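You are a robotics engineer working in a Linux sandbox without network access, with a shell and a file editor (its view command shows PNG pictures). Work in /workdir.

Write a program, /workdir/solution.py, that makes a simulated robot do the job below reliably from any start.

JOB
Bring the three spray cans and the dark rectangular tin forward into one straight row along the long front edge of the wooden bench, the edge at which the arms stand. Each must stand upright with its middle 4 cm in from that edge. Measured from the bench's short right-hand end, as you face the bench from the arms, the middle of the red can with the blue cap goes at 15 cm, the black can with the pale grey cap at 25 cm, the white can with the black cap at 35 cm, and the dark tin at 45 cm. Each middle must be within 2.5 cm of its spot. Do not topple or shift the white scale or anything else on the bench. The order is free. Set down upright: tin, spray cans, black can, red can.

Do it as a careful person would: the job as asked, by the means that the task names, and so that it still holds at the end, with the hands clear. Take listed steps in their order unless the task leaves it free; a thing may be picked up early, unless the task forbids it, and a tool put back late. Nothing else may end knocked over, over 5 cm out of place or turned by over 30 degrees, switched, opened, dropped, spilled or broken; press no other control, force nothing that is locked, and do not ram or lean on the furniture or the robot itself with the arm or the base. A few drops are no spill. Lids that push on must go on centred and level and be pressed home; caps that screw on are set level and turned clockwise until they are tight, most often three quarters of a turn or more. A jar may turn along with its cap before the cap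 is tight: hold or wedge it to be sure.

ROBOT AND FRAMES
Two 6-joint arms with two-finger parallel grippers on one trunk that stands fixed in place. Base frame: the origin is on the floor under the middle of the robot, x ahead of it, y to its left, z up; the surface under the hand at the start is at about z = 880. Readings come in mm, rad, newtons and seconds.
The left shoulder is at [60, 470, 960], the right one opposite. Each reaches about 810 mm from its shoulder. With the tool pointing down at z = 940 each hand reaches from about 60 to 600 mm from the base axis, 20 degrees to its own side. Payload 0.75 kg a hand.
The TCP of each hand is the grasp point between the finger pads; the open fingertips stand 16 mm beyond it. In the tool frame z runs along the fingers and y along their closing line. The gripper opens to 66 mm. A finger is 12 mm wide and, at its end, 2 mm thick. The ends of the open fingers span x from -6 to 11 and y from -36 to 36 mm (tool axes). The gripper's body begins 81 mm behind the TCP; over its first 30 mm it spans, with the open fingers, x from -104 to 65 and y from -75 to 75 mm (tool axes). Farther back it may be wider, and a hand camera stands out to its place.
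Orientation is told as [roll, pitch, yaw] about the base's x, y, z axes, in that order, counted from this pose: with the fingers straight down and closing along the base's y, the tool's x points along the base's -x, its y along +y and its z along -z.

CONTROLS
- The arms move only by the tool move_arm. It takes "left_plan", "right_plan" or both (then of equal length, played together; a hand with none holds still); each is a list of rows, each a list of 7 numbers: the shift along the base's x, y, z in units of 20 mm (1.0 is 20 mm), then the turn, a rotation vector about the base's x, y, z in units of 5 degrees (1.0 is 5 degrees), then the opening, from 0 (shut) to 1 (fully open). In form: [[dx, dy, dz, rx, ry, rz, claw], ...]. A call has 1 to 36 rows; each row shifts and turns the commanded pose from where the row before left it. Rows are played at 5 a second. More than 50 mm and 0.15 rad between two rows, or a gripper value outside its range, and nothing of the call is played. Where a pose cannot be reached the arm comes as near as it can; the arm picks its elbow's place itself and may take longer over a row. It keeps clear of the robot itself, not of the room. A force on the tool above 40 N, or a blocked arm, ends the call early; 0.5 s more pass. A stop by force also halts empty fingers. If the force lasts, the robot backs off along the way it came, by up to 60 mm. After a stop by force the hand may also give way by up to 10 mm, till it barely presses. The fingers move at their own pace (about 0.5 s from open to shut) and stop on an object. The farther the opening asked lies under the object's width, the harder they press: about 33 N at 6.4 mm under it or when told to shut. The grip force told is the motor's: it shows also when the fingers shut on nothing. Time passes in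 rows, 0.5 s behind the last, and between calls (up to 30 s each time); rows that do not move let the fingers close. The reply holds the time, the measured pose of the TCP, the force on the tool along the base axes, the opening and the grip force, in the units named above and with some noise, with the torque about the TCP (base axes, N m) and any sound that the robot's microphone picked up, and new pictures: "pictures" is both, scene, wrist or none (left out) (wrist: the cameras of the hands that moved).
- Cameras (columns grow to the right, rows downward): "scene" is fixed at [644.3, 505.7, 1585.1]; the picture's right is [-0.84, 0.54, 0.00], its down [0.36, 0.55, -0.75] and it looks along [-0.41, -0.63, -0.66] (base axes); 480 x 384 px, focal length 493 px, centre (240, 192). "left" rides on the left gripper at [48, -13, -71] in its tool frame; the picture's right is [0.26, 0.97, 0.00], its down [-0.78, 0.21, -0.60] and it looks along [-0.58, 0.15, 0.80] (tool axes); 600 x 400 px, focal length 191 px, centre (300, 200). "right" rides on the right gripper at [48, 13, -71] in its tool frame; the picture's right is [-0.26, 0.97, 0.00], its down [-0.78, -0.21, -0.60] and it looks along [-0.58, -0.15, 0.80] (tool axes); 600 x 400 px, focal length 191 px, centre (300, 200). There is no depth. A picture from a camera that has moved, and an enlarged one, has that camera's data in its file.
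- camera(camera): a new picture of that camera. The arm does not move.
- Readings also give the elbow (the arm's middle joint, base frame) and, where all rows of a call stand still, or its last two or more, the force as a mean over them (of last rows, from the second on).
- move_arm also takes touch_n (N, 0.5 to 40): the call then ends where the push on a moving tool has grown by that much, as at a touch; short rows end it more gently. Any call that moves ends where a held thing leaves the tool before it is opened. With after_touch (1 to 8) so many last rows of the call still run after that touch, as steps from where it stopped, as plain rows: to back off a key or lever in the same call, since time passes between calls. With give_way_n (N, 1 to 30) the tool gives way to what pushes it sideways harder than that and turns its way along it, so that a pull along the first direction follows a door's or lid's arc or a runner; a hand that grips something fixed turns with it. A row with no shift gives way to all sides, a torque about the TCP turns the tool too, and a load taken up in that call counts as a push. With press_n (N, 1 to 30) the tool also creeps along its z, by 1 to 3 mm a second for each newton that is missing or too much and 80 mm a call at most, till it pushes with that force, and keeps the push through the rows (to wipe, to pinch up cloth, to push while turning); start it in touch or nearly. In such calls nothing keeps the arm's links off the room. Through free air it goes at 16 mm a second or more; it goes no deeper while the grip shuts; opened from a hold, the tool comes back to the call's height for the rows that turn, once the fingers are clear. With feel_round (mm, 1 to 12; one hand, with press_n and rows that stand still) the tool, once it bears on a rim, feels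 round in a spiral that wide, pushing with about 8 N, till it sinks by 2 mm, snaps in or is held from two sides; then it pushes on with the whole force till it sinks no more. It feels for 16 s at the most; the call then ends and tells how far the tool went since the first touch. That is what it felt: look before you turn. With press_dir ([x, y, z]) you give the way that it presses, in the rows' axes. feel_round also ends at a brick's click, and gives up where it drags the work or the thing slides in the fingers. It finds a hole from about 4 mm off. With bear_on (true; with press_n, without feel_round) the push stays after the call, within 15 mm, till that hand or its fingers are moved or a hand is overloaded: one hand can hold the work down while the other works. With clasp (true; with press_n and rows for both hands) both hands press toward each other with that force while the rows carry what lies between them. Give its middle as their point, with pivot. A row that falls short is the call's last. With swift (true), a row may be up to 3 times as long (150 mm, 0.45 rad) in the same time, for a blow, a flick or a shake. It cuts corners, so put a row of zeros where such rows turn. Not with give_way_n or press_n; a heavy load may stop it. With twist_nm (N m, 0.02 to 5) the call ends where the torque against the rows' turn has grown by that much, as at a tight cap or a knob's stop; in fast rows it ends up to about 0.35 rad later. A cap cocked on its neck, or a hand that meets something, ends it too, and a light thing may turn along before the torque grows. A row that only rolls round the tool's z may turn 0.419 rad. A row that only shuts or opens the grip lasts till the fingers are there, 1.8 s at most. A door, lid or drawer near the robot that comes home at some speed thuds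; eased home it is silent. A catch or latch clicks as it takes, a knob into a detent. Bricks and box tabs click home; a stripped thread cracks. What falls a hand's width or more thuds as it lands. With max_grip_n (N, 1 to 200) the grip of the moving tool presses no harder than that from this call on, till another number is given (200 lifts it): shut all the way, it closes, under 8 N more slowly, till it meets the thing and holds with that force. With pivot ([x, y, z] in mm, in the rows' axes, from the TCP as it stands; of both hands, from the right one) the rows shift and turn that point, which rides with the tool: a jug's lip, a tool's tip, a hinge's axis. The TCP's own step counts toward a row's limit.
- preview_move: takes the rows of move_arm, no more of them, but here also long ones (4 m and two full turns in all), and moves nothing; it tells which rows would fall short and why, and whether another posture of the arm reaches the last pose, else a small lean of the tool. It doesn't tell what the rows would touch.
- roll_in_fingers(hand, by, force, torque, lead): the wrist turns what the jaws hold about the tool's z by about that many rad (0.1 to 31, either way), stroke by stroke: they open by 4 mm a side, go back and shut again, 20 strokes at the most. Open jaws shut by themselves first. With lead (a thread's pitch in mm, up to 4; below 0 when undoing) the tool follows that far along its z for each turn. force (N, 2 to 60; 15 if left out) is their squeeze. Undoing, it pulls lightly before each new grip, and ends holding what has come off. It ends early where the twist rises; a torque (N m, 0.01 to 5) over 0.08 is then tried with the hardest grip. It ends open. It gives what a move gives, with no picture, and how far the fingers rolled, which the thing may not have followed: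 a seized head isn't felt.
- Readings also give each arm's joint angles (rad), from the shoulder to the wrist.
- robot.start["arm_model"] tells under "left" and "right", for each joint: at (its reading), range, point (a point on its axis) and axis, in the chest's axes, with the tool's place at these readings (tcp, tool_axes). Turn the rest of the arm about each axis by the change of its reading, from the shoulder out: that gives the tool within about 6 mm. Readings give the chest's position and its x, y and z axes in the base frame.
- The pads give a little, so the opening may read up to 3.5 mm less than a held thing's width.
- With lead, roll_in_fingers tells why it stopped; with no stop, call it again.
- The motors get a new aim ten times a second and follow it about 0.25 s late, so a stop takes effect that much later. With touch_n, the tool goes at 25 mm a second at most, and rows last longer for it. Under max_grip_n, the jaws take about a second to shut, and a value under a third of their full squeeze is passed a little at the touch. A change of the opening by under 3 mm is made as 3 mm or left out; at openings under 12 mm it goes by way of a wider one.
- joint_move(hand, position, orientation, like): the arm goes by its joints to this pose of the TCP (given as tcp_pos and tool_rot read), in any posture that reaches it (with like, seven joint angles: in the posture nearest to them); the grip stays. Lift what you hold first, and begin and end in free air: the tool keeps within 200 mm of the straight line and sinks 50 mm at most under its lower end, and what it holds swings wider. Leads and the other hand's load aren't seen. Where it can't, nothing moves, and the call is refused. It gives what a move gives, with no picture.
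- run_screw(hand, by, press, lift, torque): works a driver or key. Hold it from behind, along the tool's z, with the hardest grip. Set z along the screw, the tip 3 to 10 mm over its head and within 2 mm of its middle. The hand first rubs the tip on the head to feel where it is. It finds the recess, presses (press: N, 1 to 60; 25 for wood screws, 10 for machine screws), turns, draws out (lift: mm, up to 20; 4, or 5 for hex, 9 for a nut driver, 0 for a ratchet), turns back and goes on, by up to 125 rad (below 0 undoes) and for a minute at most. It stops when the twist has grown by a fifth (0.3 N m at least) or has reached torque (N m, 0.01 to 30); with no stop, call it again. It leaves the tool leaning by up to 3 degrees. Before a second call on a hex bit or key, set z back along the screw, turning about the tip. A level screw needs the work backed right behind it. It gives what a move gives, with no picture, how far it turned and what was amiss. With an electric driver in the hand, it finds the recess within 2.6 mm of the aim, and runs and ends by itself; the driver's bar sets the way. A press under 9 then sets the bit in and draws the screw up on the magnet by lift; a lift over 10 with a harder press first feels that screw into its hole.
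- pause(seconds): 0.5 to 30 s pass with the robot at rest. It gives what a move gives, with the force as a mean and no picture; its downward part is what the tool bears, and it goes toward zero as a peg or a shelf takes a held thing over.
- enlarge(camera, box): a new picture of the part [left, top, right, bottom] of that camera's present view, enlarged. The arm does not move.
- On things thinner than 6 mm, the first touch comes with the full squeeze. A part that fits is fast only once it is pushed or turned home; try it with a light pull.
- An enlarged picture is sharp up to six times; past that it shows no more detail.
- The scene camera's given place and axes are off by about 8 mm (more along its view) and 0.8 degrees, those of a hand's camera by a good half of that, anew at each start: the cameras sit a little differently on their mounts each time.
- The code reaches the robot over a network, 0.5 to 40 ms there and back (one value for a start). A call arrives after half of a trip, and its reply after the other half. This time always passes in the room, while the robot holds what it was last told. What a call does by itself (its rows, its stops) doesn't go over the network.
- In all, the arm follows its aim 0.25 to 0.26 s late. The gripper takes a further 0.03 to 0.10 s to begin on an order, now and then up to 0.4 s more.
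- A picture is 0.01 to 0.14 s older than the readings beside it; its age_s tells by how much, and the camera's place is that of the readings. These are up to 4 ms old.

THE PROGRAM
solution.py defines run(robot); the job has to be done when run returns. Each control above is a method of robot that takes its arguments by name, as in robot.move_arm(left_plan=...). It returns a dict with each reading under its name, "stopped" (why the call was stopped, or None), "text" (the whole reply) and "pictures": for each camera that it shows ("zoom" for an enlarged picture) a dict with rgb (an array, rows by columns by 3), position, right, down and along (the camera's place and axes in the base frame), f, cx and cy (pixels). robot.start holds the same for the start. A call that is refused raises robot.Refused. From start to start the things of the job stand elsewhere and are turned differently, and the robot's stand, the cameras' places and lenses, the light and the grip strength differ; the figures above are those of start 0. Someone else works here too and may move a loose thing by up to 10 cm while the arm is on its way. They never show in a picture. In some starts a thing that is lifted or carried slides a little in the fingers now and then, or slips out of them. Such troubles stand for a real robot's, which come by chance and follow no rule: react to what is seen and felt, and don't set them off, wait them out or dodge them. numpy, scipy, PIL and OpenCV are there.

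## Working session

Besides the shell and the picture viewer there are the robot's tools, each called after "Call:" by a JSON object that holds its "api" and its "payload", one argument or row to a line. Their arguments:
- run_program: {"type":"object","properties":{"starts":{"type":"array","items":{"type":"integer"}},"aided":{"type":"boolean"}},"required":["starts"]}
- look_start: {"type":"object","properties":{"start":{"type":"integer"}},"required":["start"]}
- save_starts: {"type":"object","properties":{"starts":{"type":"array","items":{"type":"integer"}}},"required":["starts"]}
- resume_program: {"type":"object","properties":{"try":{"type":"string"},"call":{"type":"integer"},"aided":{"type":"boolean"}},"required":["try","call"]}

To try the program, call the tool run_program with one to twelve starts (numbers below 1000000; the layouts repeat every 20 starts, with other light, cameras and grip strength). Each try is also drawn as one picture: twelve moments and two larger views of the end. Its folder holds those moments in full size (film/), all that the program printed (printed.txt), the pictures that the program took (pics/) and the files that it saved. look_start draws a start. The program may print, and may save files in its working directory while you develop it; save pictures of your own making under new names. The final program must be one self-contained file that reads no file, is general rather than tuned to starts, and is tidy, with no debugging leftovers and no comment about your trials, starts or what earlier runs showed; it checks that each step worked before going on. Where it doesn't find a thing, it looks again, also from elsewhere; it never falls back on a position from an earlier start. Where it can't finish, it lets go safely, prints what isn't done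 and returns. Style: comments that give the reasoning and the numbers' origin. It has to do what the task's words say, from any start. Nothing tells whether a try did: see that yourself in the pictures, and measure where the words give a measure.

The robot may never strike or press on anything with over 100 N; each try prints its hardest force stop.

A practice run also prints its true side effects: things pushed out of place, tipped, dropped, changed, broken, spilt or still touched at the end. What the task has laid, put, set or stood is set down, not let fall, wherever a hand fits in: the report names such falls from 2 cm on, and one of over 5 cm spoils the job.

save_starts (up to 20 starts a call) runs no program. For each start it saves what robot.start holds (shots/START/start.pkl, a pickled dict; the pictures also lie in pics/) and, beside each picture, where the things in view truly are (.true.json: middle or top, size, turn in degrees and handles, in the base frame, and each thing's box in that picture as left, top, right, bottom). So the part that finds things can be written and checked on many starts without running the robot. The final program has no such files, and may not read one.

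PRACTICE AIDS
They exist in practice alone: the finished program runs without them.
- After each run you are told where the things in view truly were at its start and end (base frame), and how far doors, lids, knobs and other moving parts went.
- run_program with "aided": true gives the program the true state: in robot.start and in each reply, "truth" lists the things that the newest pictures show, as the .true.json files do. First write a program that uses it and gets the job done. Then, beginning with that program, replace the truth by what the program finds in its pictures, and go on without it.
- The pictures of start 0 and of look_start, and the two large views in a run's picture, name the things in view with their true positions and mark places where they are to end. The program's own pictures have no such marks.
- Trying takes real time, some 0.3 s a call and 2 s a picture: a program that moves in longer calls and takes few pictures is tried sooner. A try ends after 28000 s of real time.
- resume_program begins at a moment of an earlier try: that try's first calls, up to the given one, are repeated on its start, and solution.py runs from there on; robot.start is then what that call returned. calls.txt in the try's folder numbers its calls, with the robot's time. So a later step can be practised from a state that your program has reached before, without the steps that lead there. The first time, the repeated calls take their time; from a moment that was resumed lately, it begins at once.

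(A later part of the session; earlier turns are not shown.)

```bash
cd /workdir; cat dev/p4*.py dev/p5*.py
```

```text
# ---------------------------------------------------------------------------
# The layout: what stands where.
# ---------------------------------------------------------------------------

# The job's spots: mm from the bench's right-hand end, and in from its front edge.
SPOTS = {"red can": 150.0, "black can": 250.0, "white can": 350.0, "tin": 450.0}
INSET = 40.0

FIXED = spread(0.3, 0.1, 0.02, 0.05)  # the bench and the scale, once they are measured
STANDING = spread(3.0, 0.3, 0.1, 2.0)  # a thing that was seen before and not touched since
FOUND = spread(12.0, 0.3, 0.1, 12.0)  # a thing that was only just found, or set down
UNBOUND = spread(100.0, 0.3, 0.1, 30.0)  # no say of its own in where the base frame lies

# Support (the share of an outline that the pictures bear out) that it takes to accept a new pose,
# to keep an old one, and under which a place in plain view counts as empty.
CONVINCING, SUFFICIENT, EMPTY = 0.58, 0.45, 0.25


def play_in_fingers(held, hand, slide, swing):
    """The doubt in a held thing's pose: it can only slide between the pads and swing about them."""
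    def about_pads(axis):
        return np.r_[np.cross(axis, held.p - hand.p), axis]

    down, closing = held.R[:, 2], hand.R[:, 1]
    ways = [np.r_[0.7 * axis, 0, 0, 0] for axis in np.eye(3)] + [0.5 * DEG * about_pads(a) for a in np.eye(3)]
    ways += [np.r_[slide * down, 0, 0, 0], np.r_[slide / 3 * np.cross(down, closing), 0, 0, 0],
             swing * DEG * about_pads(closing)]
    return np.transpose(ways)


class Layout:
    """Where the bench and the things on it are believed to be."""

    def __init__(self):
        self.bench, self.scale, self.things = make_bodies()
        self.loose = self.things + [self.scale]
        self.bodies = self.loose + [self.bench]
        self.rng = np.random.default_rng(0)

    def known(self):
        return [body for body in self.bodies if body.known]

    def spot(self, thing):
        return self.bench.to_base((INSET, SPOTS[thing.name], 0))

    def miss(self, thing):
        """How far a thing's middle is from its spot; endless unless it is known to stand upright."""
        if not thing.known or thing.lean > 20 * DEG:
            return np.inf
        return np.linalg.norm((thing.middle - self.spot(thing))[:2])

    def support(self, body, views):
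        """Wary only of the cans and the tin: parts of the wide bench and scale are often hidden."""
        return support(views, body, self.bodies, wary=body in self.things)

    def seeds(self, view, body):
        """Poses, 40 mm apart, wherever the body may be within the arms' reach."""
        if body is self.bench:
            return [(np.array([x, y, BENCH_Z]), turn(UP * yaw * DEG)) for x in range(180, 461, 40)
                    for y in range(-560, -119, 40) for yaw in (-12, -6, 0, 6, 12)]
        places = np.array([(x, y, BENCH_Z) for x in range(230, 751, 40) for y in range(-540, 621, 40)])
        if self.bench.known:
            inward, along, _ = self.bench.to_local(places).T
            places = places[(inward > -15) & (inward < 420) & (along > -15)]
        yaws = np.arange(0, body.symmetry, 30 * DEG) if body.symmetry else [0.0]
        seeds = [(p, R) for R in turn(np.outer(yaws, UP)) for p in places]
        # Only those are worth trying at which the top part's colour shows within 30 mm.
        material, points = body.parts[-1]
        u, depth = view.project(np.array([p + R @ points.mean(0) for p, R in seeds]))
        absent = (view.maps[material] < 0.6) | view.blind
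        distance = cv2.distanceTransform(absent.astype(np.uint8), cv2.DIST_L2, 3)
        good = (depth > 40) & view.contains(u, -20) & (view.lookup(distance, u) * depth / view.f < 30)
        return list(itertools.compress(seeds, good))

    def search(self, body, views, to_beat=CONVINCING):
        """Look for a body everywhere. True if it was found; else its pose is left as it was."""
        best, found = (body.p, body.R, body.doubt), False
        for view in views:
            tried = []
            for _, p, R in candidates(view, body, self.seeds(view, body), 20.0):
                if len(tried) == 5:
                    break
                if any(np.linalg.norm(p - q) < 30 and abs(turn_between(R, Q)[2]) < 20 * DEG for q, Q in tried):
                    continue
                tried.append((p, R))
                body.put(p, R, FOUND)
                align(body, [view], self.bodies, [body], self.rng)
                fit(views, self.bodies, [body], [body], (6, 4, 3, 2))
                worth = self.support(body, views)
                if worth > to_beat and not self.overlaps(body):
                    best, found, to_beat = (body.p, body.R, FOUND), True, worth
        body.put(*best)
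        body.known |= found
        return found

    def overlaps(self, body):
        return body is not self.bench and any(
            other.known and other is not body and other.distance(body.middle) < 0.2 * body.size[1]
            for other in self.things)

    def locate(self, view, held=None):
        """Find the true pose of a hand from what its camera shows of the bodies at rest."""
        marks = [body for body in self.known() if body is not held]
        align(view.carrier, [view], self.bodies, marks, self.rng)
        fit([view], self.bodies, marks, [view.carrier], (8, 6, 4))

    def follow(self, held, views):
        """Find a held thing. It counts as slid only if that suits the pictures clearly better."""
        hand, start, tries = views[0].carrier, (held.p, held.R), []
        for slide, swing, handicap in ((1.0, 0.5, 0.0), (12.0, 1.5, 0.12), (12.0, 7.0, 0.2)):
            held.p, held.R = start
            held.believe(play_in_fingers(held, hand, slide, swing))
            align(held, views, self.bodies, [held], self.rng)
            fit(views, self.bodies, [held], [held])
            tries.append((support(views, held, self.bodies) - handicap, held.p, held.R))
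        best = max(tries, key=lambda found: found[0])
        held.p, held.R = start if best is tries[0] else best[1:]
        return best[0] >= SUFFICIENT - 0.1

    def refine(self, views, held=None):
        bodies = [body for body in self.known() if body is not held]
        fit(views, self.bodies, bodies, bodies + [view.carrier for view in views])

    def update(self, views, checked, held=None):
        """Refine the layout and look for those of `checked` that have gone; returns the ones seen."""
        self.refine(views, held)
        for body in checked:
            worth = self.support(body, views) if body.known else 0.0
            shown = [evidence(view, body, self.bodies) for view in views]
            if worth < SUFFICIENT and (not body.known or any(e.count >= 25 for e in shown)):
                if self.search(body, views, max(CONVINCING, worth + 0.2)):
                    self.refine(views, held)
                elif any(e.plain and e.share < EMPTY for e in shown):
                    body.known = False
        for body in self.known():
            body.believe(STANDING if body in self.things else FIXED)
        return {body for body in checked if body.known and self.support(body, views) >= SUFFICIENT}

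# ---------------------------------------------------------------------------
# The arms. Poses here are true ones; the cameras tell how the readings err.
# ---------------------------------------------------------------------------

class Setback(Exception):
    """A step did not work out; the job looks again and makes a new plan."""


def tool_axes(azimuth, tilt):
    """Fingers closing level, and leaning by `tilt` from straight down toward `azimuth`."""
    return turn(np.multiply.outer(azimuth, UP)) @ turn([0, -tilt, 0]) @ TOOL_DOWN


def leg(start, end):
    """The shift and the turn from one pose (p, R) to another."""
    return np.r_[end[0] - start[0], turn_between(start[1], end[1])]


def leg_length(step):
    """A turn counts as if the tool were 330 mm long: a row's limit of 0.15 rad then equals its 50 mm."""
    return max(np.linalg.norm(step[:3]), 330 * np.linalg.norm(step[3:]))


def box_points(low, high, spacing):
    axes = [np.linspace(a, b, int(np.ceil((b - a) / spacing)) + 1) for a, b in zip(low, high)]
    return np.array(list(itertools.product(*axes)))


BALL = np.array([v for v in itertools.product((-1, 0, 1), repeat=3) if any(v)], float)
BALL /= np.linalg.norm(BALL, axis=1)[:, None]
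GRIPPER_BODY = ((-104, -75, -135), (65, 75, -81))  # corners in the tool frame, from the robot's data

TRAVEL_Z = 1135.0  # the open hand clears the tallest can (top at 1070) by 45 mm


class Arm:
    def __init__(self, robot, side):
        self.robot, self.side, start = robot, side, robot.start
        model = start["arm_model"][side]
        chest = Frame(start["chest position"], np.transpose(start["chest axes"]), None)
        self.shoulder, elbow, wrist = chest.to_base(np.array(model["point"])[[1, 3, 5]])
        self.upper_arm = np.linalg.norm(elbow - self.shoulder)
        self.forearm = np.linalg.norm(wrist - elbow)
        self.hand_length = np.linalg.norm(chest.to_base(model["tcp"]) - wrist)
        self.most_bend = model["range"][5][1]
        self.note(start)
        self.aim = self.read
        self.grip = 1.0
        # true place = reading + shift; true axes = read axes turned by twist, in the tool frame
        self.shift, self.twist = np.zeros(3), np.eye(3)
        self.seen_at = None  # the readings at the last look
        picture = start["pictures"][side]
        self.camera_place = (picture["position"] - self.read[0]) @ self.read[1]
        self.camera_axes = camera_axes(picture) @ self.read[1]

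    def note(self, reply):
        axes = Rotation.from_euler("xyz", reply[self.side + "_tool_rot"]).as_matrix() @ TOOL_DOWN
        self.read = (np.array(reply[self.side + "_tcp_pos"], float), axes)
        self.opening = reply[self.side + "_gripper_width"]
        self.elbow = np.array(reply[self.side + "_elbow"], float)

    @property
    def p(self):
        return self.read[0] + self.shift

    @property
    def R(self):
        return self.read[1] @ self.twist

    def to_base(self, points):
        return np.asarray(points, float) @ self.R.T + self.p

    # -- seeing --

    def calibrate_camera(self, pictures, rng):
        """The camera sits some mm off its told place; the open fingertips in its pictures show how."""
        tool, tips = Frame(np.zeros(3), np.eye(3), spread(3.5, 3.5, 0.3, 0.3)), Fingertips()
        views = [View(picture, tool, self.camera_place, self.camera_axes) for picture in pictures]
        align(tool, views, [tips], [tips], rng)
        fit(views, [tips], [tips], [tool])
        self.camera_place, self.camera_axes = views[0].eye, views[0].R

    def finger_screens(self):
        parts = finger_parts(self.opening, FINGER_WEDGE) + finger_parts(self.opening, FINGER_BOW)
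        return [self.to_base(points) for _, points in parts]

    def screens(self):
        """Rough convex shapes of the whole arm, for what it hides from other cameras."""
        wrist = self.to_base((0, 0, -self.hand_length))
        links = [(self.to_base((0, 0, -120)), wrist), (wrist, self.elbow), (self.elbow, self.shoulder)]
        return ([np.vstack([end + 50 * BALL for end in link]) for link in links]
                + [self.to_base(box_points(*GRIPPER_BODY, 200))] + self.finger_screens())

    def expected_error(self):
        """The doubt in the hand's pose. At first the readings are 2 to 6 degrees and some mm off.

        Once that error is known, the joints' play changes it a little and another posture twice as much.
        """
        if self.seen_at is None:
            return spread(6.0, 5.0, 2.5, 2.5)
        return spread(2.0, 1.5, 0.75, 0.75) * (1 + ramp(leg_length(leg(self.seen_at, self.read)), 60, 180))

    def view(self, picture, other_arm):
        hand = Frame(self.p, self.R, self.expected_error())
        return View(picture, hand, self.camera_place, self.camera_axes,
                    self.finger_screens() + other_arm.screens())

    def learn(self, hand):
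        """Keep the readings' error, given the true pose of the hand."""
        self.shift, self.twist = hand.p - self.read[0], self.read[1].T @ hand.R
        self.seen_at = self.read

    # -- reach --

    def slack(self, p, R):
        """How far poses are inside the arm's range, in mm of reach (a degree of a joint counts 4)."""
        line = p - self.hand_length * R[..., 2] - self.shoulder
        out, reach = np.hypot(line[..., 0], line[..., 1]), np.linalg.norm(line, axis=-1)
        cosine = (self.forearm ** 2 + reach ** 2 - self.upper_arm ** 2) / (2 * self.forearm * reach)
        rise = np.arctan2(line[..., 2], out) - np.arccos(np.clip(cosine, -1, 1))
        bearing = np.arctan2(line[..., 1], line[..., 0])
        forearm = np.stack([np.cos(rise) * np.cos(bearing), np.cos(rise) * np.sin(bearing), np.sin(rise)], -1)
        bend = np.arccos(np.clip(np.sum(forearm * R[..., 2], axis=-1), -1, 1))
        roll = np.abs(np.arctan2(-R[..., 0, 1], R[..., 1, 1]) - bearing)
        angles = np.minimum(np.minimum(self.most_bend - bend, bend - 12 * DEG), 150 * DEG - roll)
        return np.minimum(np.minimum(self.upper_arm + self.forearm - reach, out - 60), 4 * angles / DEG)

    def eased(self, p, R):
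        """The pose, with the tool leant away from the shoulder by as little as brings it within reach."""
        axis = np.cross(p - self.shoulder, UP)
        leant = turn(np.outer(np.arange(0, 49, 3) * DEG, axis / np.linalg.norm(axis))) @ R
        return p, leant[np.minimum(self.slack(p, leant), 15).argmax()]

    # -- moving --

    def play(self, rows, **options):
        """Send rows. After a stop or a shortfall the robot's aim is where the arm has got to."""
        reply = self.robot.move_arm(**{self.side + "_plan": rows}, pictures="none", **options)
        self.note(reply)
        if reply["stopped"] or "out of reach" in reply["text"]:
            self.aim = self.read
            raise Setback(f"the {self.side} arm stopped: {reply['stopped'] or 'out of reach'}")

    def move(self, poses, speed=200.0, onward=False):
        """Pass through true poses (p, R) at up to `speed` mm/s, easing in and out.

        The joints' friction leaves the tool up to 5 mm behind its aim. `onward` keeps the present
        lead of the aim over the tool, which is right where the motion goes on as before.
        """
        lead, turned = np.zeros(3), np.eye(3)
        if onward:
            lead, turned = self.aim[0] - self.read[0], self.aim[1] @ self.read[1].T
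        aims = [self.aim] + [(p - self.shift + lead, turned @ R @ self.twist.T) for p, R in poses]
        legs = [leg(a, b) for a, b in zip(aims, aims[1:])]
        ends = np.r_[0, np.cumsum([leg_length(step) + 1e-6 for step in legs])]
        count = int(np.ceil(ends[-1] / (0.2 * speed))) + 2  # a row lasts 0.2 s
        pace = np.minimum(1.0, np.minimum(np.arange(count) + 1, count - np.arange(count)) / 3)
        rows = []
        for at in np.cumsum(pace) / pace.sum() * ends[-1]:
            k = min(np.searchsorted(ends, at) - 1, len(legs) - 1)
            step = legs[k] * (at - ends[k]) / (ends[k + 1] - ends[k])
            p, R = aims[k][0] + step[:3], turn(step[3:]) @ aims[k][1]
            rows.append([*(p - self.aim[0]) / 20, *turn_between(self.aim[1], R) / (5 * DEG), self.grip])
            self.aim = (p, R)
        for first in range(0, len(rows), 36):
            self.play(np.array(rows[first:first + 36]).tolist())

    def settle(self, p, R, within, tries=4):
        """Push the aim on against the friction until the tool is `within` mm of a pose."""
        for _ in range(tries):
            if np.linalg.norm(p - self.p) < within and np.linalg.norm(turn_between(self.R, R)) < 1.5 * DEG:
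                break
            self.move([(p, R)], 60.0, onward=True)

    def travel(self, p, azimuth, tilt):
        """Rise over everything and go across to a pose, or to the travelling height above it."""
        now = np.array([np.arctan2(-self.R[0, 1], self.R[1, 1]), np.arccos(min(-self.R[2, 2], 1))])
        start, end = (np.r_[q[:2], max(q[2], TRAVEL_Z)] for q in (self.p, p))
        poses = [self.eased(start, self.R)]
        for share in np.linspace(0, 1, 7)[1:]:
            angles = now + share * (np.array([azimuth, tilt]) - now)
            poses.append(self.eased(start + share * (end - start), tool_axes(*angles)))
        self.move(poses)

    def let_go(self, distance):
        """Open the fingers fully and draw them straight back."""
        for _ in range(3):
            if self.grip == 1.0 and self.opening > OPEN - 2:
                break
            with contextlib.suppress(Setback):  # a stop by force halts the fingers, so ask again
                self.set_grip(1.0)
        self.move([(self.p - distance * self.R[:, 2], self.R)], 70.0)

    def touch_down(self, p, R):
        """Sink to a pose, then creep on until what is held bears on the bench (25 mm at most)."""
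        # Sinking frees the joints, and they make up about three quarters of their sideways lag.
        lag = (self.aim[0] - self.read[0]) * (1, 1, 0)
        self.move([(p - 0.75 * lag, R)], 30.0, onward=True)
        self.play([[0.0] * 6 + [self.grip]] * 8, press_n=4, press_dir=[0, 0, -1])
        self.aim = self.read

    def set_grip(self, grip):
        self.grip = grip
        self.play([[0.0] * 6 + [grip]] * 3)
```

```bash
cd /workdir; cat dev/p6*.py; cat dev/footer.py
```

```text
# ---------------------------------------------------------------------------
# Planning: which thing next, with which hand, from which side, along which way.
# ---------------------------------------------------------------------------

GRIP_DEPTH = 25.0  # TCP below a thing's top: the fingertips stay on the 55 mm cap
PAD_X = 4.0  # the pads' middle lies this far along the tool's x from the TCP
FAR, NEAR = 100.0, 58.0  # back along the fingers, for the two looks; at NEAR the tips clear the top
LIFT = 20.0  # a thing is carried this low so that, should it slip, it only drops onto its foot

LEAST_GAP, AMPLE_GAP = 5.0, 32.0  # between the hand and other things; it errs by about 4 mm

AZIMUTHS = np.arange(-165, 166, 15) * DEG
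TILTS = {25 * DEG: 0.0, 12 * DEG: 1.0, 36 * DEG: 0.7, 48 * DEG: 2.0}  # with their cost


def hand_points():
    """Points on the open hand's lower side in the tool frame, close enough that no can fits between."""
    points = [box_points(GRIPPER_BODY[0], (65, 75, -81), 28), box_points((28, -35, -81), (68, 35, -58), 24),
              box_points((-40, -40, -230), (40, 40, -150), 80)]
    for x0, x1, thickness, z in FINGER_WEDGE + [(-5, 14, 9, -7), (-12, 25, 42, -40), (-13, 31, 42, -65)]:
        points.append([(x, side * (OPEN / 2 + y), z) for x in (x0, x1) for side in (-1, 1)
                       for y in np.linspace(0, thickness, 2 + (thickness > 20))])
    return np.vstack(points)


HAND_POINTS = hand_points()


def grip_place(foot, thing, R):
    """The TCP of a hand with axes R that holds `thing`, standing at `foot`, by its top."""
    return foot + UP * (thing.size[2] - GRIP_DEPTH) - PAD_X * R[..., 0]


def fixtures(bench):
    """The board at the back of the bench and the sockets that stand out from it."""
    boxes = []
    for foot, size in (((470, 500, 0), (80, 1000, 215)), ((385, 700, 90), (100, 270, 100))):
        boxes.append(Body("fixture", [], size, np.pi))
        boxes[-1].put(bench.to_base(foot), bench.R, None)
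    return boxes


def crowding(gap, least, ample):
    """Cost of a gap: nothing if ample, rising as it narrows, endless under `least`."""
    return np.where(gap < least, np.inf, 10 * ramp(gap, ample, least) ** 2)


def cheapest_trail(toll, first, last):
    """Dijkstra over a grid of tolls: (cost, cells from first to last)."""
    index = np.arange(toll.size).reshape(toll.shape)
    rows, columns = toll.shape
    sources, targets, weights = [], [], []
    for di, dj in ((0, 1), (1, 0), (1, 1), (1, -1), (1, 2), (2, 1), (1, -2), (2, -1)):
        a = np.s_[:rows - di, max(0, -dj):columns - max(0, dj)]
        b = np.s_[di:, max(0, dj):columns - max(0, -dj)]
        weight = np.hypot(di, dj) * (toll[a] + toll[b]) / 2
        free = np.isfinite(weight)
        sources.extend(index[a][free])
        targets.extend(index[b][free])
        weights.extend(weight[free])
    graph = csr_matrix((weights, (sources, targets)), shape=(toll.size, toll.size))
    costs, before = dijkstra(graph, False, index[first], return_predecessors=True)
    trail = [index[last]]
    while before[trail[-1]] >= 0:
        trail.append(before[trail[-1]])
    return costs[index[last]], [np.unravel_index(k, toll.shape) for k in trail[::-1]]


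def route(bench, thing, goal, obstacles):
    """The roomiest short way for a thing's foot over the bench: (cost, corner points or None)."""
    cells = box_points((10, 10, 0), (400, 860, 0), 10.0).reshape(40, 86, 3)
    places = bench.to_base(cells)
    radius = np.hypot(*thing.size[:2]) / 2 - 3 if thing.symmetry else thing.size[0] / 2
    gap = np.min([other.distance(places + UP * 20) for other in obstacles], axis=0) - radius
    # Away from the edges too, so that the thing can be set down anywhere on the way.
    toll = 1 + 40 * ramp(gap, 35, 0) ** 3 + 6 * ramp(cells[..., :2].min(axis=-1), 45, 10) ** 2
    first, last = (np.unravel_index(np.linalg.norm(places - q, axis=-1).argmin(), toll.shape)
                   for q in (thing.p, goal))
    toll[gap < min(gap[first], 4.0)] = np.inf  # no closer to anything than it stands now
    cost, trail = cheapest_trail(toll, first, last)
    if gap[last] < 8 or not np.isfinite(cost):
        return np.inf, None
    way = np.array([thing.p] + [places[cell] for cell in trail[2:-2]] + [goal])
    corners = cv2.approxPolyDP(way[:, None, :2].astype(np.float32), 4.0, False)[:, 0]
    if len(corners) < 2:
        corners = way[[0, -1], :2]
    return cost / 30, np.c_[corners, np.full(len(corners), BENCH_Z)]


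def distances_along(way):
    return np.r_[0, np.cumsum(np.linalg.norm(np.diff(way, axis=0), axis=1) + 1e-6)]


def resample(way, count):
    ends = distances_along(way)
    return np.array([np.interp(np.linspace(0, ends[-1], count), ends, axis) for axis in way.T]).T


@dataclass
class Plan:
    cost: float
    thing: Body = None
    arm: Arm = None
    tilt: float = 0.0
    pick: float = 0.0  # the hand's azimuth at the start and at the end of the way
    place: float = 0.0
    way: np.ndarray = None


def plan_transfer(bench, arms, thing, goal, others, tried):
    """The cheapest plan that brings one thing to `goal` past the `others`, given the plans `tried`."""
    obstacles = others + fixtures(bench)
    way_cost, way = route(bench, thing, goal, obstacles)
    best = Plan(np.inf)
    if way is None:
        return best
    stations = resample(way, 9)
    azimuths, pick_cost, place_cost = AZIMUTHS, np.zeros(len(AZIMUTHS)), np.zeros(len(AZIMUTHS))
    if thing.symmetry:
        # The fingers only span the tin's narrow way; it looks tidiest lengthwise to the edge.
        azimuths = AZIMUTHS + (thing.yaw + 7.5 * DEG) % (15 * DEG) - 7.5 * DEG
        pick_cost = np.where(np.abs(np.sin(azimuths - thing.yaw)) < DEG, 0.0, np.inf)
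        place_cost = 4 * np.abs(np.cos(azimuths - bench.yaw))
    picks, places = np.indices((len(azimuths),) * 2)
    turning = np.round(np.linspace(picks, places, len(stations), axis=-1)).astype(int)
    for tilt, tilt_cost in TILTS.items():
        # At every station the hand must fit, and be free to draw back along its fingers.
        R = tool_axes(azimuths, tilt)
        tcp = np.array([[grip_place(foot, thing, R) - back * R[..., 2] for foot in stations]
                        for back in (0, FAR / 3, FAR)])
        points = tcp[..., None, :] + HAND_POINTS @ R.transpose(0, 2, 1)
        gap = np.full(points.shape[:-1], np.inf)
        for other in obstacles:
            near = np.abs(other.to_local(points) - UP * other.size[2] / 2) < other.size / 2 + AMPLE_GAP
            near = near.all(axis=-1)
            gap[near] = np.minimum(gap[near], other.distance(points[near]))
        for arm in arms:
            station_cost = (crowding(gap.min(axis=(0, 3)), LEAST_GAP, AMPLE_GAP)
                            + crowding(arm.slack(tcp, R).min(axis=0), 12, 50) / 2)
            bearing = np.arctan2(*(thing.p - arm.shoulder)[1::-1])
            # One failure may be chance; after more with a like grip, another grip is worth some crowding.
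            failures = sum(np.abs(azimuths - plan.pick) < 20 * DEG for plan in tried
                           if (plan.thing, plan.arm, plan.tilt) == (thing, arm, tilt))
            grip_cost = pick_cost + 0.5 * (azimuths - bearing) ** 2 + 2.0 * np.maximum(failures - 1, 0)
            cost = (station_cost[np.arange(len(stations)), turning].max(axis=-1) + way_cost + tilt_cost
                    + grip_cost[picks] + place_cost[places] + 0.8 * np.abs(azimuths[places] - azimuths[picks]))
            i, j = np.unravel_index(cost.argmin(), cost.shape)
            if cost[i, j] < best.cost:
                best = Plan(cost[i, j], thing, arm, tilt, azimuths[i], azimuths[j], way)
    return best


def plan_next(layout, arms, waiting, tried):
    """The first transfer of the best order for the `waiting` things; None if no hand has room."""
    @functools.cache
    def transfer(thing, placed):
        others = [copy.copy(other) for other in layout.loose if other.known and other is not thing]
        for other in others:
            if other.name in placed:
                other.put(layout.spot(other), layout.bench.R @ turn(UP * np.pi / 2), None)
        return plan_transfer(layout.bench, arms, thing, layout.spot(thing), others, tried)

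    def total(order):
        costs = [transfer(thing, frozenset(t.name for t in order[:k])).cost for k, thing in enumerate(order)]
        return costs[0] + np.minimum(costs[1:], 1000).sum()

    plan = transfer(min(itertools.permutations(waiting), key=total)[0], frozenset())
    return plan if plan.thing else None


# ---- development only ----
import pickle as _pk, time as _tm, traceback as _tb, builtins as _bi, io as _io
_NM={'red can':'leak finder can','black can':'cutting oil can','white can':'primer spray can','tin':'chalk line tin','scale':'parts scale'}
_run=run
_F=_io.StringIO()
def _p(*a): _bi.print(*a,file=_F)
def print(*a): _bi.print(*a); _p('>>>',*a)
def _s(v): return '['+','.join(str(int(round(x))) for x in v)+']'
def _strip(r):
    r=dict(r); r['pictures']={c:{k:v for k,v in p.items() if k!='rgb'} for c,p in r.get('pictures',{}).items()}; return r
class _Rec:
    def __init__(s,robot): s.r=robot; s.start=robot.start; s.Refused=robot.Refused; s.log=[('start',{},_strip(robot.start))]; s.truth={}; s.clock=0; s.take(robot.start)
    def take(s,r):
        s.clock=r.get('clock',s.clock)
        for t in r.get('truth',[]): s.truth[t['name']]=t
    def __getattr__(s,n):
        def f(**k):
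            r=getattr(s.r,n)(**k); s.log.append((n,k,_strip(r))); s.take(r)
            if n=='move_arm':
                for h in ('left','right'):
                    if h+'_plan' in k:
                        P=np.array(k[h+'_plan']); ex=[l for l in r['text'].split('\n') if not l.startswith(('left_','right_','clock','chest')) and 'allow a turn' not in l]
                        _p(f"   #{len(s.log)-1} t{r['clock']} {h[0]} n{len(P)} d{_s(P[:,:3].sum(0)*20)} at{_s(r[h+'_tcp_pos'])} F{_s(r[h+'_wrist_force'])} w{r[h+'_gripper_width']}",{a:b for a,b in k.items() if 'plan' not in a and a!='pictures'} or '',ex or '')
            return r
        return f
_STATES=[]
def _state(job):
    fr=lambda f:{k:v for k,v in vars(f).items() if k in('p','R','p0','R0','doubt','known')}
    return dict(bodies={b.name:fr(b) for b in job.layout.bodies},scene=fr(job.scene),arms=[{k:v for k,v in vars(a).items() if k!='robot'} for a in job.arms],held=job.held and job.held.name,in_hand=job.in_hand)
def _line(self,views,n,t0):
    o=''
    for b in self.loose:
        t=_R.truth.get(_NM[b.name]); e=''
        if t and b.known: e=_s(b.middle-t['centre'])
        if b.known: e+=(f"L{np.degrees(b.lean):.0f}/{t['tilt'] if t else ''}" if b.lean>.01 or (t and t['tilt']) else '')+(f"z{b.p[2]-880:.0f}/{t['centre'][2]-880-b.size[2]/2 if t else 0:.0f}" if abs(b.p[2]-880)>1.4 else '')
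        o+=f" {b.name[:3]}{'' if b.known else '?'} {support(views,b,self.bodies):.2f}{e}"
    _p(f" LOOK#{n} {len(views)}v b{support(views,self.bench,self.bodies):.2f}{o}",*[_s(np.r_[v.carrier.drift()[:3],np.degrees(v.carrier.drift()[3:])]) for v in views if v.size[0]==600],f"{_tm.process_time()-t0:.1f}s")
    if globals().get('_HOOK'): _HOOK(self,views,n)
def _wrap():
    up=Layout.update; lk=Job.look; inside=[]
    def update(self,views,*a,**k):
        t0=_tm.process_time(); seen=up(self,views,*a,**k); self._views=views
        if not inside: _line(self,views,len(_R.log)-1,t0)
        return seen
    def look(self,arms,scene=False):
        t0=_tm.process_time(); st=_state(self); st.update(first=len(_R.log),sides=[a.side for a in arms],with_scene=scene)
        inside.append(1); ih=self.in_hand; seen=lk(self,arms,scene); inside.pop(); st['n']=len(_R.log)-1; st['after']=_state(self); _STATES.append(st)
        _line(self.layout,self.layout._views,st['n'],t0)
        if self.held and (self.held not in seen or np.abs(ih[0]-self.in_hand[0]).max()>.1): _p('     HELD',self.held in seen,'moved',_s(self.in_hand[0]-ih[0]),f"{np.degrees(np.linalg.norm(turn_between(ih[1],self.in_hand[1]))):.0f}deg")
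        return seen
    Layout.update=update; Job.look=look
    tr=Job.transfer
    def transfer(self,p):
        _p(f"PLAN {p.thing.name} {p.arm.side} cost {p.cost:.1f} tilt {p.tilt/DEG:.0f} az {p.pick/DEG:.0f}->{p.place/DEG:.0f} way {p.way[:,:2].round().astype(int).tolist()} bench {self.layout.bench.p.round(1)}")
        return tr(self,p)
    Job.transfer=transfer
_wrap()
def run(robot):
    global _R
    _R=_Rec(robot)
    try: _run(_R)
    except Exception: print(_tb.format_exc()); raise
    finally:
        if type(robot).__name__!='Replay':
            _pk.dump(_R.log,open('log.pkl','wb')); _pk.dump(_STATES,open('states.pkl','wb')); open('dbg.txt','w').write(_F.getvalue())
```

```bash
cd /workdir; cat dev/p7*.py
```

```text
# ---------------------------------------------------------------------------
# The job.
# ---------------------------------------------------------------------------

ALLOWED_MISS = 25.0
GOOD_ENOUGH = 14.0  # mm from a spot; leaves twice what the cameras err by
MOST_ROUNDS = 24
CARRY_STEP = 45.0  # mm between two looks at a carried thing
LEAST_GRIP_DEPTH = 13.0  # with less of a thing above the TCP it is set down and gripped anew

# Places (inward, along) over the bench from which the right and the left hand look.
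LOOKOUTS = [((-20, 140), (-20, 500)), ((100, 50), (100, 420)), ((-40, 280), (110, 700))]
LOOKOUT_HEIGHT = 310.0


class Job:
    def __init__(self, robot):
        self.robot, self.layout = robot, Layout()
        self.right, self.left = self.arms = [Arm(robot, "right"), Arm(robot, "left")]
        picture = robot.start["pictures"]["scene"]
        self.scene = Frame(picture["position"], camera_axes(picture).T, spread(6.0, 6.0, 0.5, 0.5))
        self.held, self.in_hand = None, None  # a thing, and its foot and axes in the tool frame
        self.tried = []  # the plans begun so far

    # -- looking --

    def other(self, arm):
        return self.left if arm is self.right else self.right

    def picture(self, camera):
        return self.robot.camera(camera=camera)["pictures"][camera]

    def scene_view(self, picture):
        return View(picture, self.scene, np.zeros(3), np.eye(3), self.left.screens() + self.right.screens())

    def look(self, arms, scene=False):
        """Update the layout and the arms' errors from new pictures; returns the bodies seen."""
        layout, held = self.layout, self.held
        views = [arm.view(self.picture(arm.side), self.other(arm)) for arm in arms]
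        checked = [thing for thing in layout.things if thing is not held]
        if held:
            self.ride(views[0].carrier)
        for view in views:
            layout.locate(view, held)
        if scene:
            views.append(self.scene_view(self.picture("scene")))
            checked.append(layout.scale)  # close up, its straight edges fit in many places
        seen = layout.update(views, checked, held)
        for arm, view in zip(arms, views):
            arm.learn(view.carrier)
        if held:
            hand = views[0].carrier
            self.ride(hand)
            if layout.follow(held, views):
                seen.add(held)
                self.in_hand = (hand.to_local(held.p), hand.R.T @ held.R)
        return seen

    def ride(self, hand):
        self.held.p, self.held.R = hand.to_base(self.in_hand[0]), hand.R @ self.in_hand[1]

    def rest(self, arm):
        """Draw an arm back before its own shoulder, out of the other's and the scene camera's way."""
        place = arm.shoulder + (190, 0, 230)
        if np.linalg.norm(arm.p - place) > 40:
            arm.travel(place, 0.0, 20 * DEG)

    def overlook(self, lookouts):
        """Take both hands high over the bench; the one that is farther out makes way first."""
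        pairs = sorted(zip(self.arms, lookouts), key=lambda pair: -abs(pair[0].p[1] - pair[0].shoulder[1]))
        for arm, (inward, along) in pairs:
            with contextlib.suppress(Setback):  # a view from nearly there serves as well
                arm.travel(self.layout.bench.to_base((inward, along, LOOKOUT_HEIGHT)), 0.0, 5 * DEG)

    def measure_bench(self):
        """Find the bench and the things, and with them the errors of all three cameras."""
        layout, bench, first = self.layout, self.layout.bench, self.robot.start["pictures"]
        bench.p[:2] = self.right.shoulder[:2] + (240, 120)  # until it is seen, this only aims the cameras
        views = [self.scene_view(first["scene"])]
        for body in layout.bodies:
            layout.search(body, views)
        layout.refine(views)
        for lookouts in LOOKOUTS + LOOKOUTS:
            self.overlook(lookouts)
            views = []
            for arm in self.arms:
                picture = self.picture(arm.side)
                arm.calibrate_camera([first[arm.side], picture], layout.rng)
                views.append(arm.view(picture, self.other(arm)))
                layout.locate(views[-1])
            views.append(self.scene_view(self.picture("scene")))
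            for body in layout.known():
                body.believe(UNBOUND)
            layout.update(views, layout.loose)
            # The scene camera sees the bench's end from afar, so the right hand has to confirm it.
            if bench.known and layout.support(bench, views[:1]) >= CONVINCING:
                for arm, view in zip(self.arms, views):
                    arm.learn(view.carrier)
                self.scene.believe(spread(1.0, 1.0, 0.05, 0.05))
                return True
            layout.search(bench, views[:1]) or layout.search(bench, views[1:])
        bench.known = False
        return False

    def survey(self):
        """Look the bench over, from further places for as long as a thing is not confirmed."""
        layout, seen = self.layout, set()
        for lookouts in LOOKOUTS:
            self.overlook(lookouts)
            seen = {body for body in seen if body.known} | self.look(self.arms, scene=True)
            if seen >= set(layout.loose):
                return
        for arm in self.arms:
            self.rest(arm)
        seen |= self.look([], scene=True)
        for thing in layout.things:
            thing.known &= thing in seen

    def watch(self, bodies):
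        """A check that none of these bodies has left the place where it stands now."""
        places = {body: body.p for body in bodies if body.known}

        def check():
            for body, place in places.items():
                if not body.known or np.linalg.norm(body.p - place) > 10:
                    raise Setback(f"the {body.name} is not where it was")
        return check

    # -- handling --

    def approach(self, plan):
        """Bring the open fingers round the thing's top, looking on the way; returns their azimuth."""
        arm, thing, azimuth = plan.arm, plan.thing, plan.pick
        nothing_moved = self.watch(self.layout.loose)

        def station(back):
            R = tool_axes(azimuth, plan.tilt)
            return grip_place(thing.p, thing, R) - back * R[:, 2], R

        def sideways_error(scene=False):
            nonlocal azimuth
            seen = self.look([arm], scene)
            nothing_moved()
            if thing not in seen:
                thing.known = False
                raise Setback(f"the {thing.name} is not seen well")
            if thing.symmetry:
                azimuth += (thing.yaw - azimuth + np.pi / 2) % np.pi - np.pi / 2
            return abs((station(0)[0] - arm.p) @ arm.R[:, 1])

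        self.rest(self.other(arm))
        arm.travel(station(FAR)[0], azimuth, plan.tilt)
        sideways_error(scene=True)
        arm.move([station(FAR), station(NEAR)], 80.0)
        # The widest can leaves 5 mm to each finger; half of that may be used up before going in.
        for _ in range(4):
            arm.settle(*station(NEAR), 2.0)
            if sideways_error() < 2.5:
                break
        else:
            raise Setback(f"the hand does not come into line with the {thing.name}")
        try:
            for back in (NEAR / 2, 0):
                arm.move([station(back)], 50.0, onward=True)
                sideways_error()
            if np.linalg.norm(station(0)[0] - arm.p) > 4:
                arm.settle(*station(0), 4.0, 2)
                sideways_error()
            if np.linalg.norm(station(0)[0] - arm.p) > 10:
                raise Setback(f"the fingers did not get round the {thing.name}")
        except Setback:
            arm.let_go(FAR)
            raise
        return azimuth

    @staticmethod
    def gripping(arm, thing):
        """The opening reads up to 3.5 mm less than the width of what is held."""
        return -7 < arm.opening - thing.size[1] < 4

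    def grip(self, arm, thing):
        """Shut the fingers, and note how the thing sits in them while it still stands upright."""
        with contextlib.suppress(Setback):  # the opening tells what came of it
            arm.set_grip(0.0)
        thing.believe(STANDING)
        if not (self.gripping(arm, thing) and thing in self.look([arm])):
            thing.known = False
            arm.let_go(FAR)
            raise Setback(f"the fingers did not close on the {thing.name}")
        self.held, self.in_hand = thing, ((thing.p - arm.p) @ arm.R, arm.R.T @ thing.R)

    def upright_pose(self, foot, R):
        """The hand's pose, with axes near R, at which the held thing stands upright at `foot`."""
        offset, axes = self.in_hand
        R = Rotation.align_vectors([UP], [R @ axes[:, 2]])[0].as_matrix() @ R
        return foot - R @ offset, R

    def carry(self, plan, azimuth):
        """Lift the gripped thing and take it along the way, checking the grip at every step."""
        arm, thing = plan.arm, plan.thing
        nothing_moved = self.watch(body for body in self.layout.loose if body is not thing)

        def check(scene=False):
            if not self.gripping(arm, thing):
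                raise Setback(f"the {thing.name} has slipped out")
            seen = self.look([arm], scene)
            nothing_moved()
            offset, axes = self.in_hand
            if thing not in seen or thing.size[2] + offset @ axes[:, 2] < LEAST_GRIP_DEPTH or thing.lean > 10 * DEG:
                raise Setback(f"the {thing.name} has slid in the fingers")

        arm.settle(arm.p + UP * LIFT, arm.R, 5.0)
        check(scene=True)
        # A turn of the hand counts as a way of 100 mm a radian.
        steps = int(max(distances_along(plan.way)[-1], 100 * abs(plan.place - azimuth)) // CARRY_STEP) + 1
        feet = resample(plan.way, 2 * steps + 1) + UP * LIFT
        axes = tool_axes(np.linspace(azimuth, plan.place, len(feet)), plan.tilt)
        for k in range(1, len(feet), 2):
            arm.move([self.upright_pose(feet[j], axes[j]) for j in (k, k + 1)], 60.0, onward=True)
            check(scene=k % 4 == 3)
        for _ in range(3):
            if np.linalg.norm((arm.to_base(self.in_hand[0]) - feet[-1])[:2]) > 6:
                arm.move([self.upright_pose(feet[-1], axes[-1])], 60.0, onward=True)

    def set_down(self, arm, goal):
        """Stand the held thing on the bench below it; let go once it is seen to stand."""
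        thing = self.held
        for attempt in range(4):
            if not self.gripping(arm, thing):
                break
            foot = np.r_[arm.to_base(self.in_hand[0])[:2], BENCH_Z + 3]
            if attempt == 0 and np.linalg.norm((foot - goal)[:2]) < 12:
                foot[:2] = goal[:2]  # what the friction left over is made up on the way down
            with contextlib.suppress(Setback):  # a stop here means that the foot has met the bench
                arm.touch_down(*self.upright_pose(foot, arm.R))
            # The slimmest can falls over from a lean of 13 degrees.
            if thing not in self.look([arm]) or (thing.lean < 5 * DEG and thing.p[2] < BENCH_Z + 6):
                break
        thing.put(np.r_[arm.to_base(self.in_hand[0])[:2], BENCH_Z], turn(UP * thing.yaw), FOUND)
        self.held = None
        arm.let_go(FAR)
        thing.known = thing in self.look([arm], scene=True)

    def transfer(self, plan):
        azimuth = self.approach(plan)
        self.grip(plan.arm, plan.thing)
        try:
            self.carry(plan, azimuth)
        finally:
            self.set_down(plan.arm, plan.way[-1])

    def waiting(self):
        return [thing for thing in self.layout.things if self.layout.miss(thing) > GOOD_ENOUGH]

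    def plan(self):
        waiting = [thing for thing in self.waiting() if thing.known]
        return plan_next(self.layout, self.arms, waiting, self.tried) if waiting else None

    def next_round(self):
        """Move one thing, or check the finished row. False if nothing is left that can be done."""
        plan = self.plan() if all(body.known for body in self.layout.loose) else None
        if not plan:
            self.survey()
            plan = self.plan()
        if plan:
            self.tried.append(plan)
            self.transfer(plan)
            return True
        # One more look with the hands clear, as something may have been moved in the meantime.
        before = self.waiting()
        for arm in self.arms:
            self.rest(arm)
        self.look([], scene=True)
        return self.waiting() != before

    def work(self):
        if self.measure_bench():
            for _ in range(MOST_ROUNDS):
                try:
                    if not self.next_round():
                        break
                except (Setback, self.robot.Refused) as setback:
                    print(f"Planning anew: {setback}.")
        for arm in self.arms:
            with contextlib.suppress(Setback):
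                self.rest(arm)

    def report(self):
        layout = self.layout
        if not layout.bench.known:
            print("Not done: the bench's edges were not found, so nothing was moved.")
            return
        for thing in layout.things:
            miss = layout.miss(thing)
            if np.isfinite(miss):
                state = "Done" if miss <= ALLOWED_MISS else "Not done"
                print(f"{state}: the {thing.name} stands {miss:.0f} mm from its spot.")
            else:
                print(f"Not done: the {thing.name} was not found standing on the bench.")


def run(robot):
    job = Job(robot)
    job.work()
    job.report()
```

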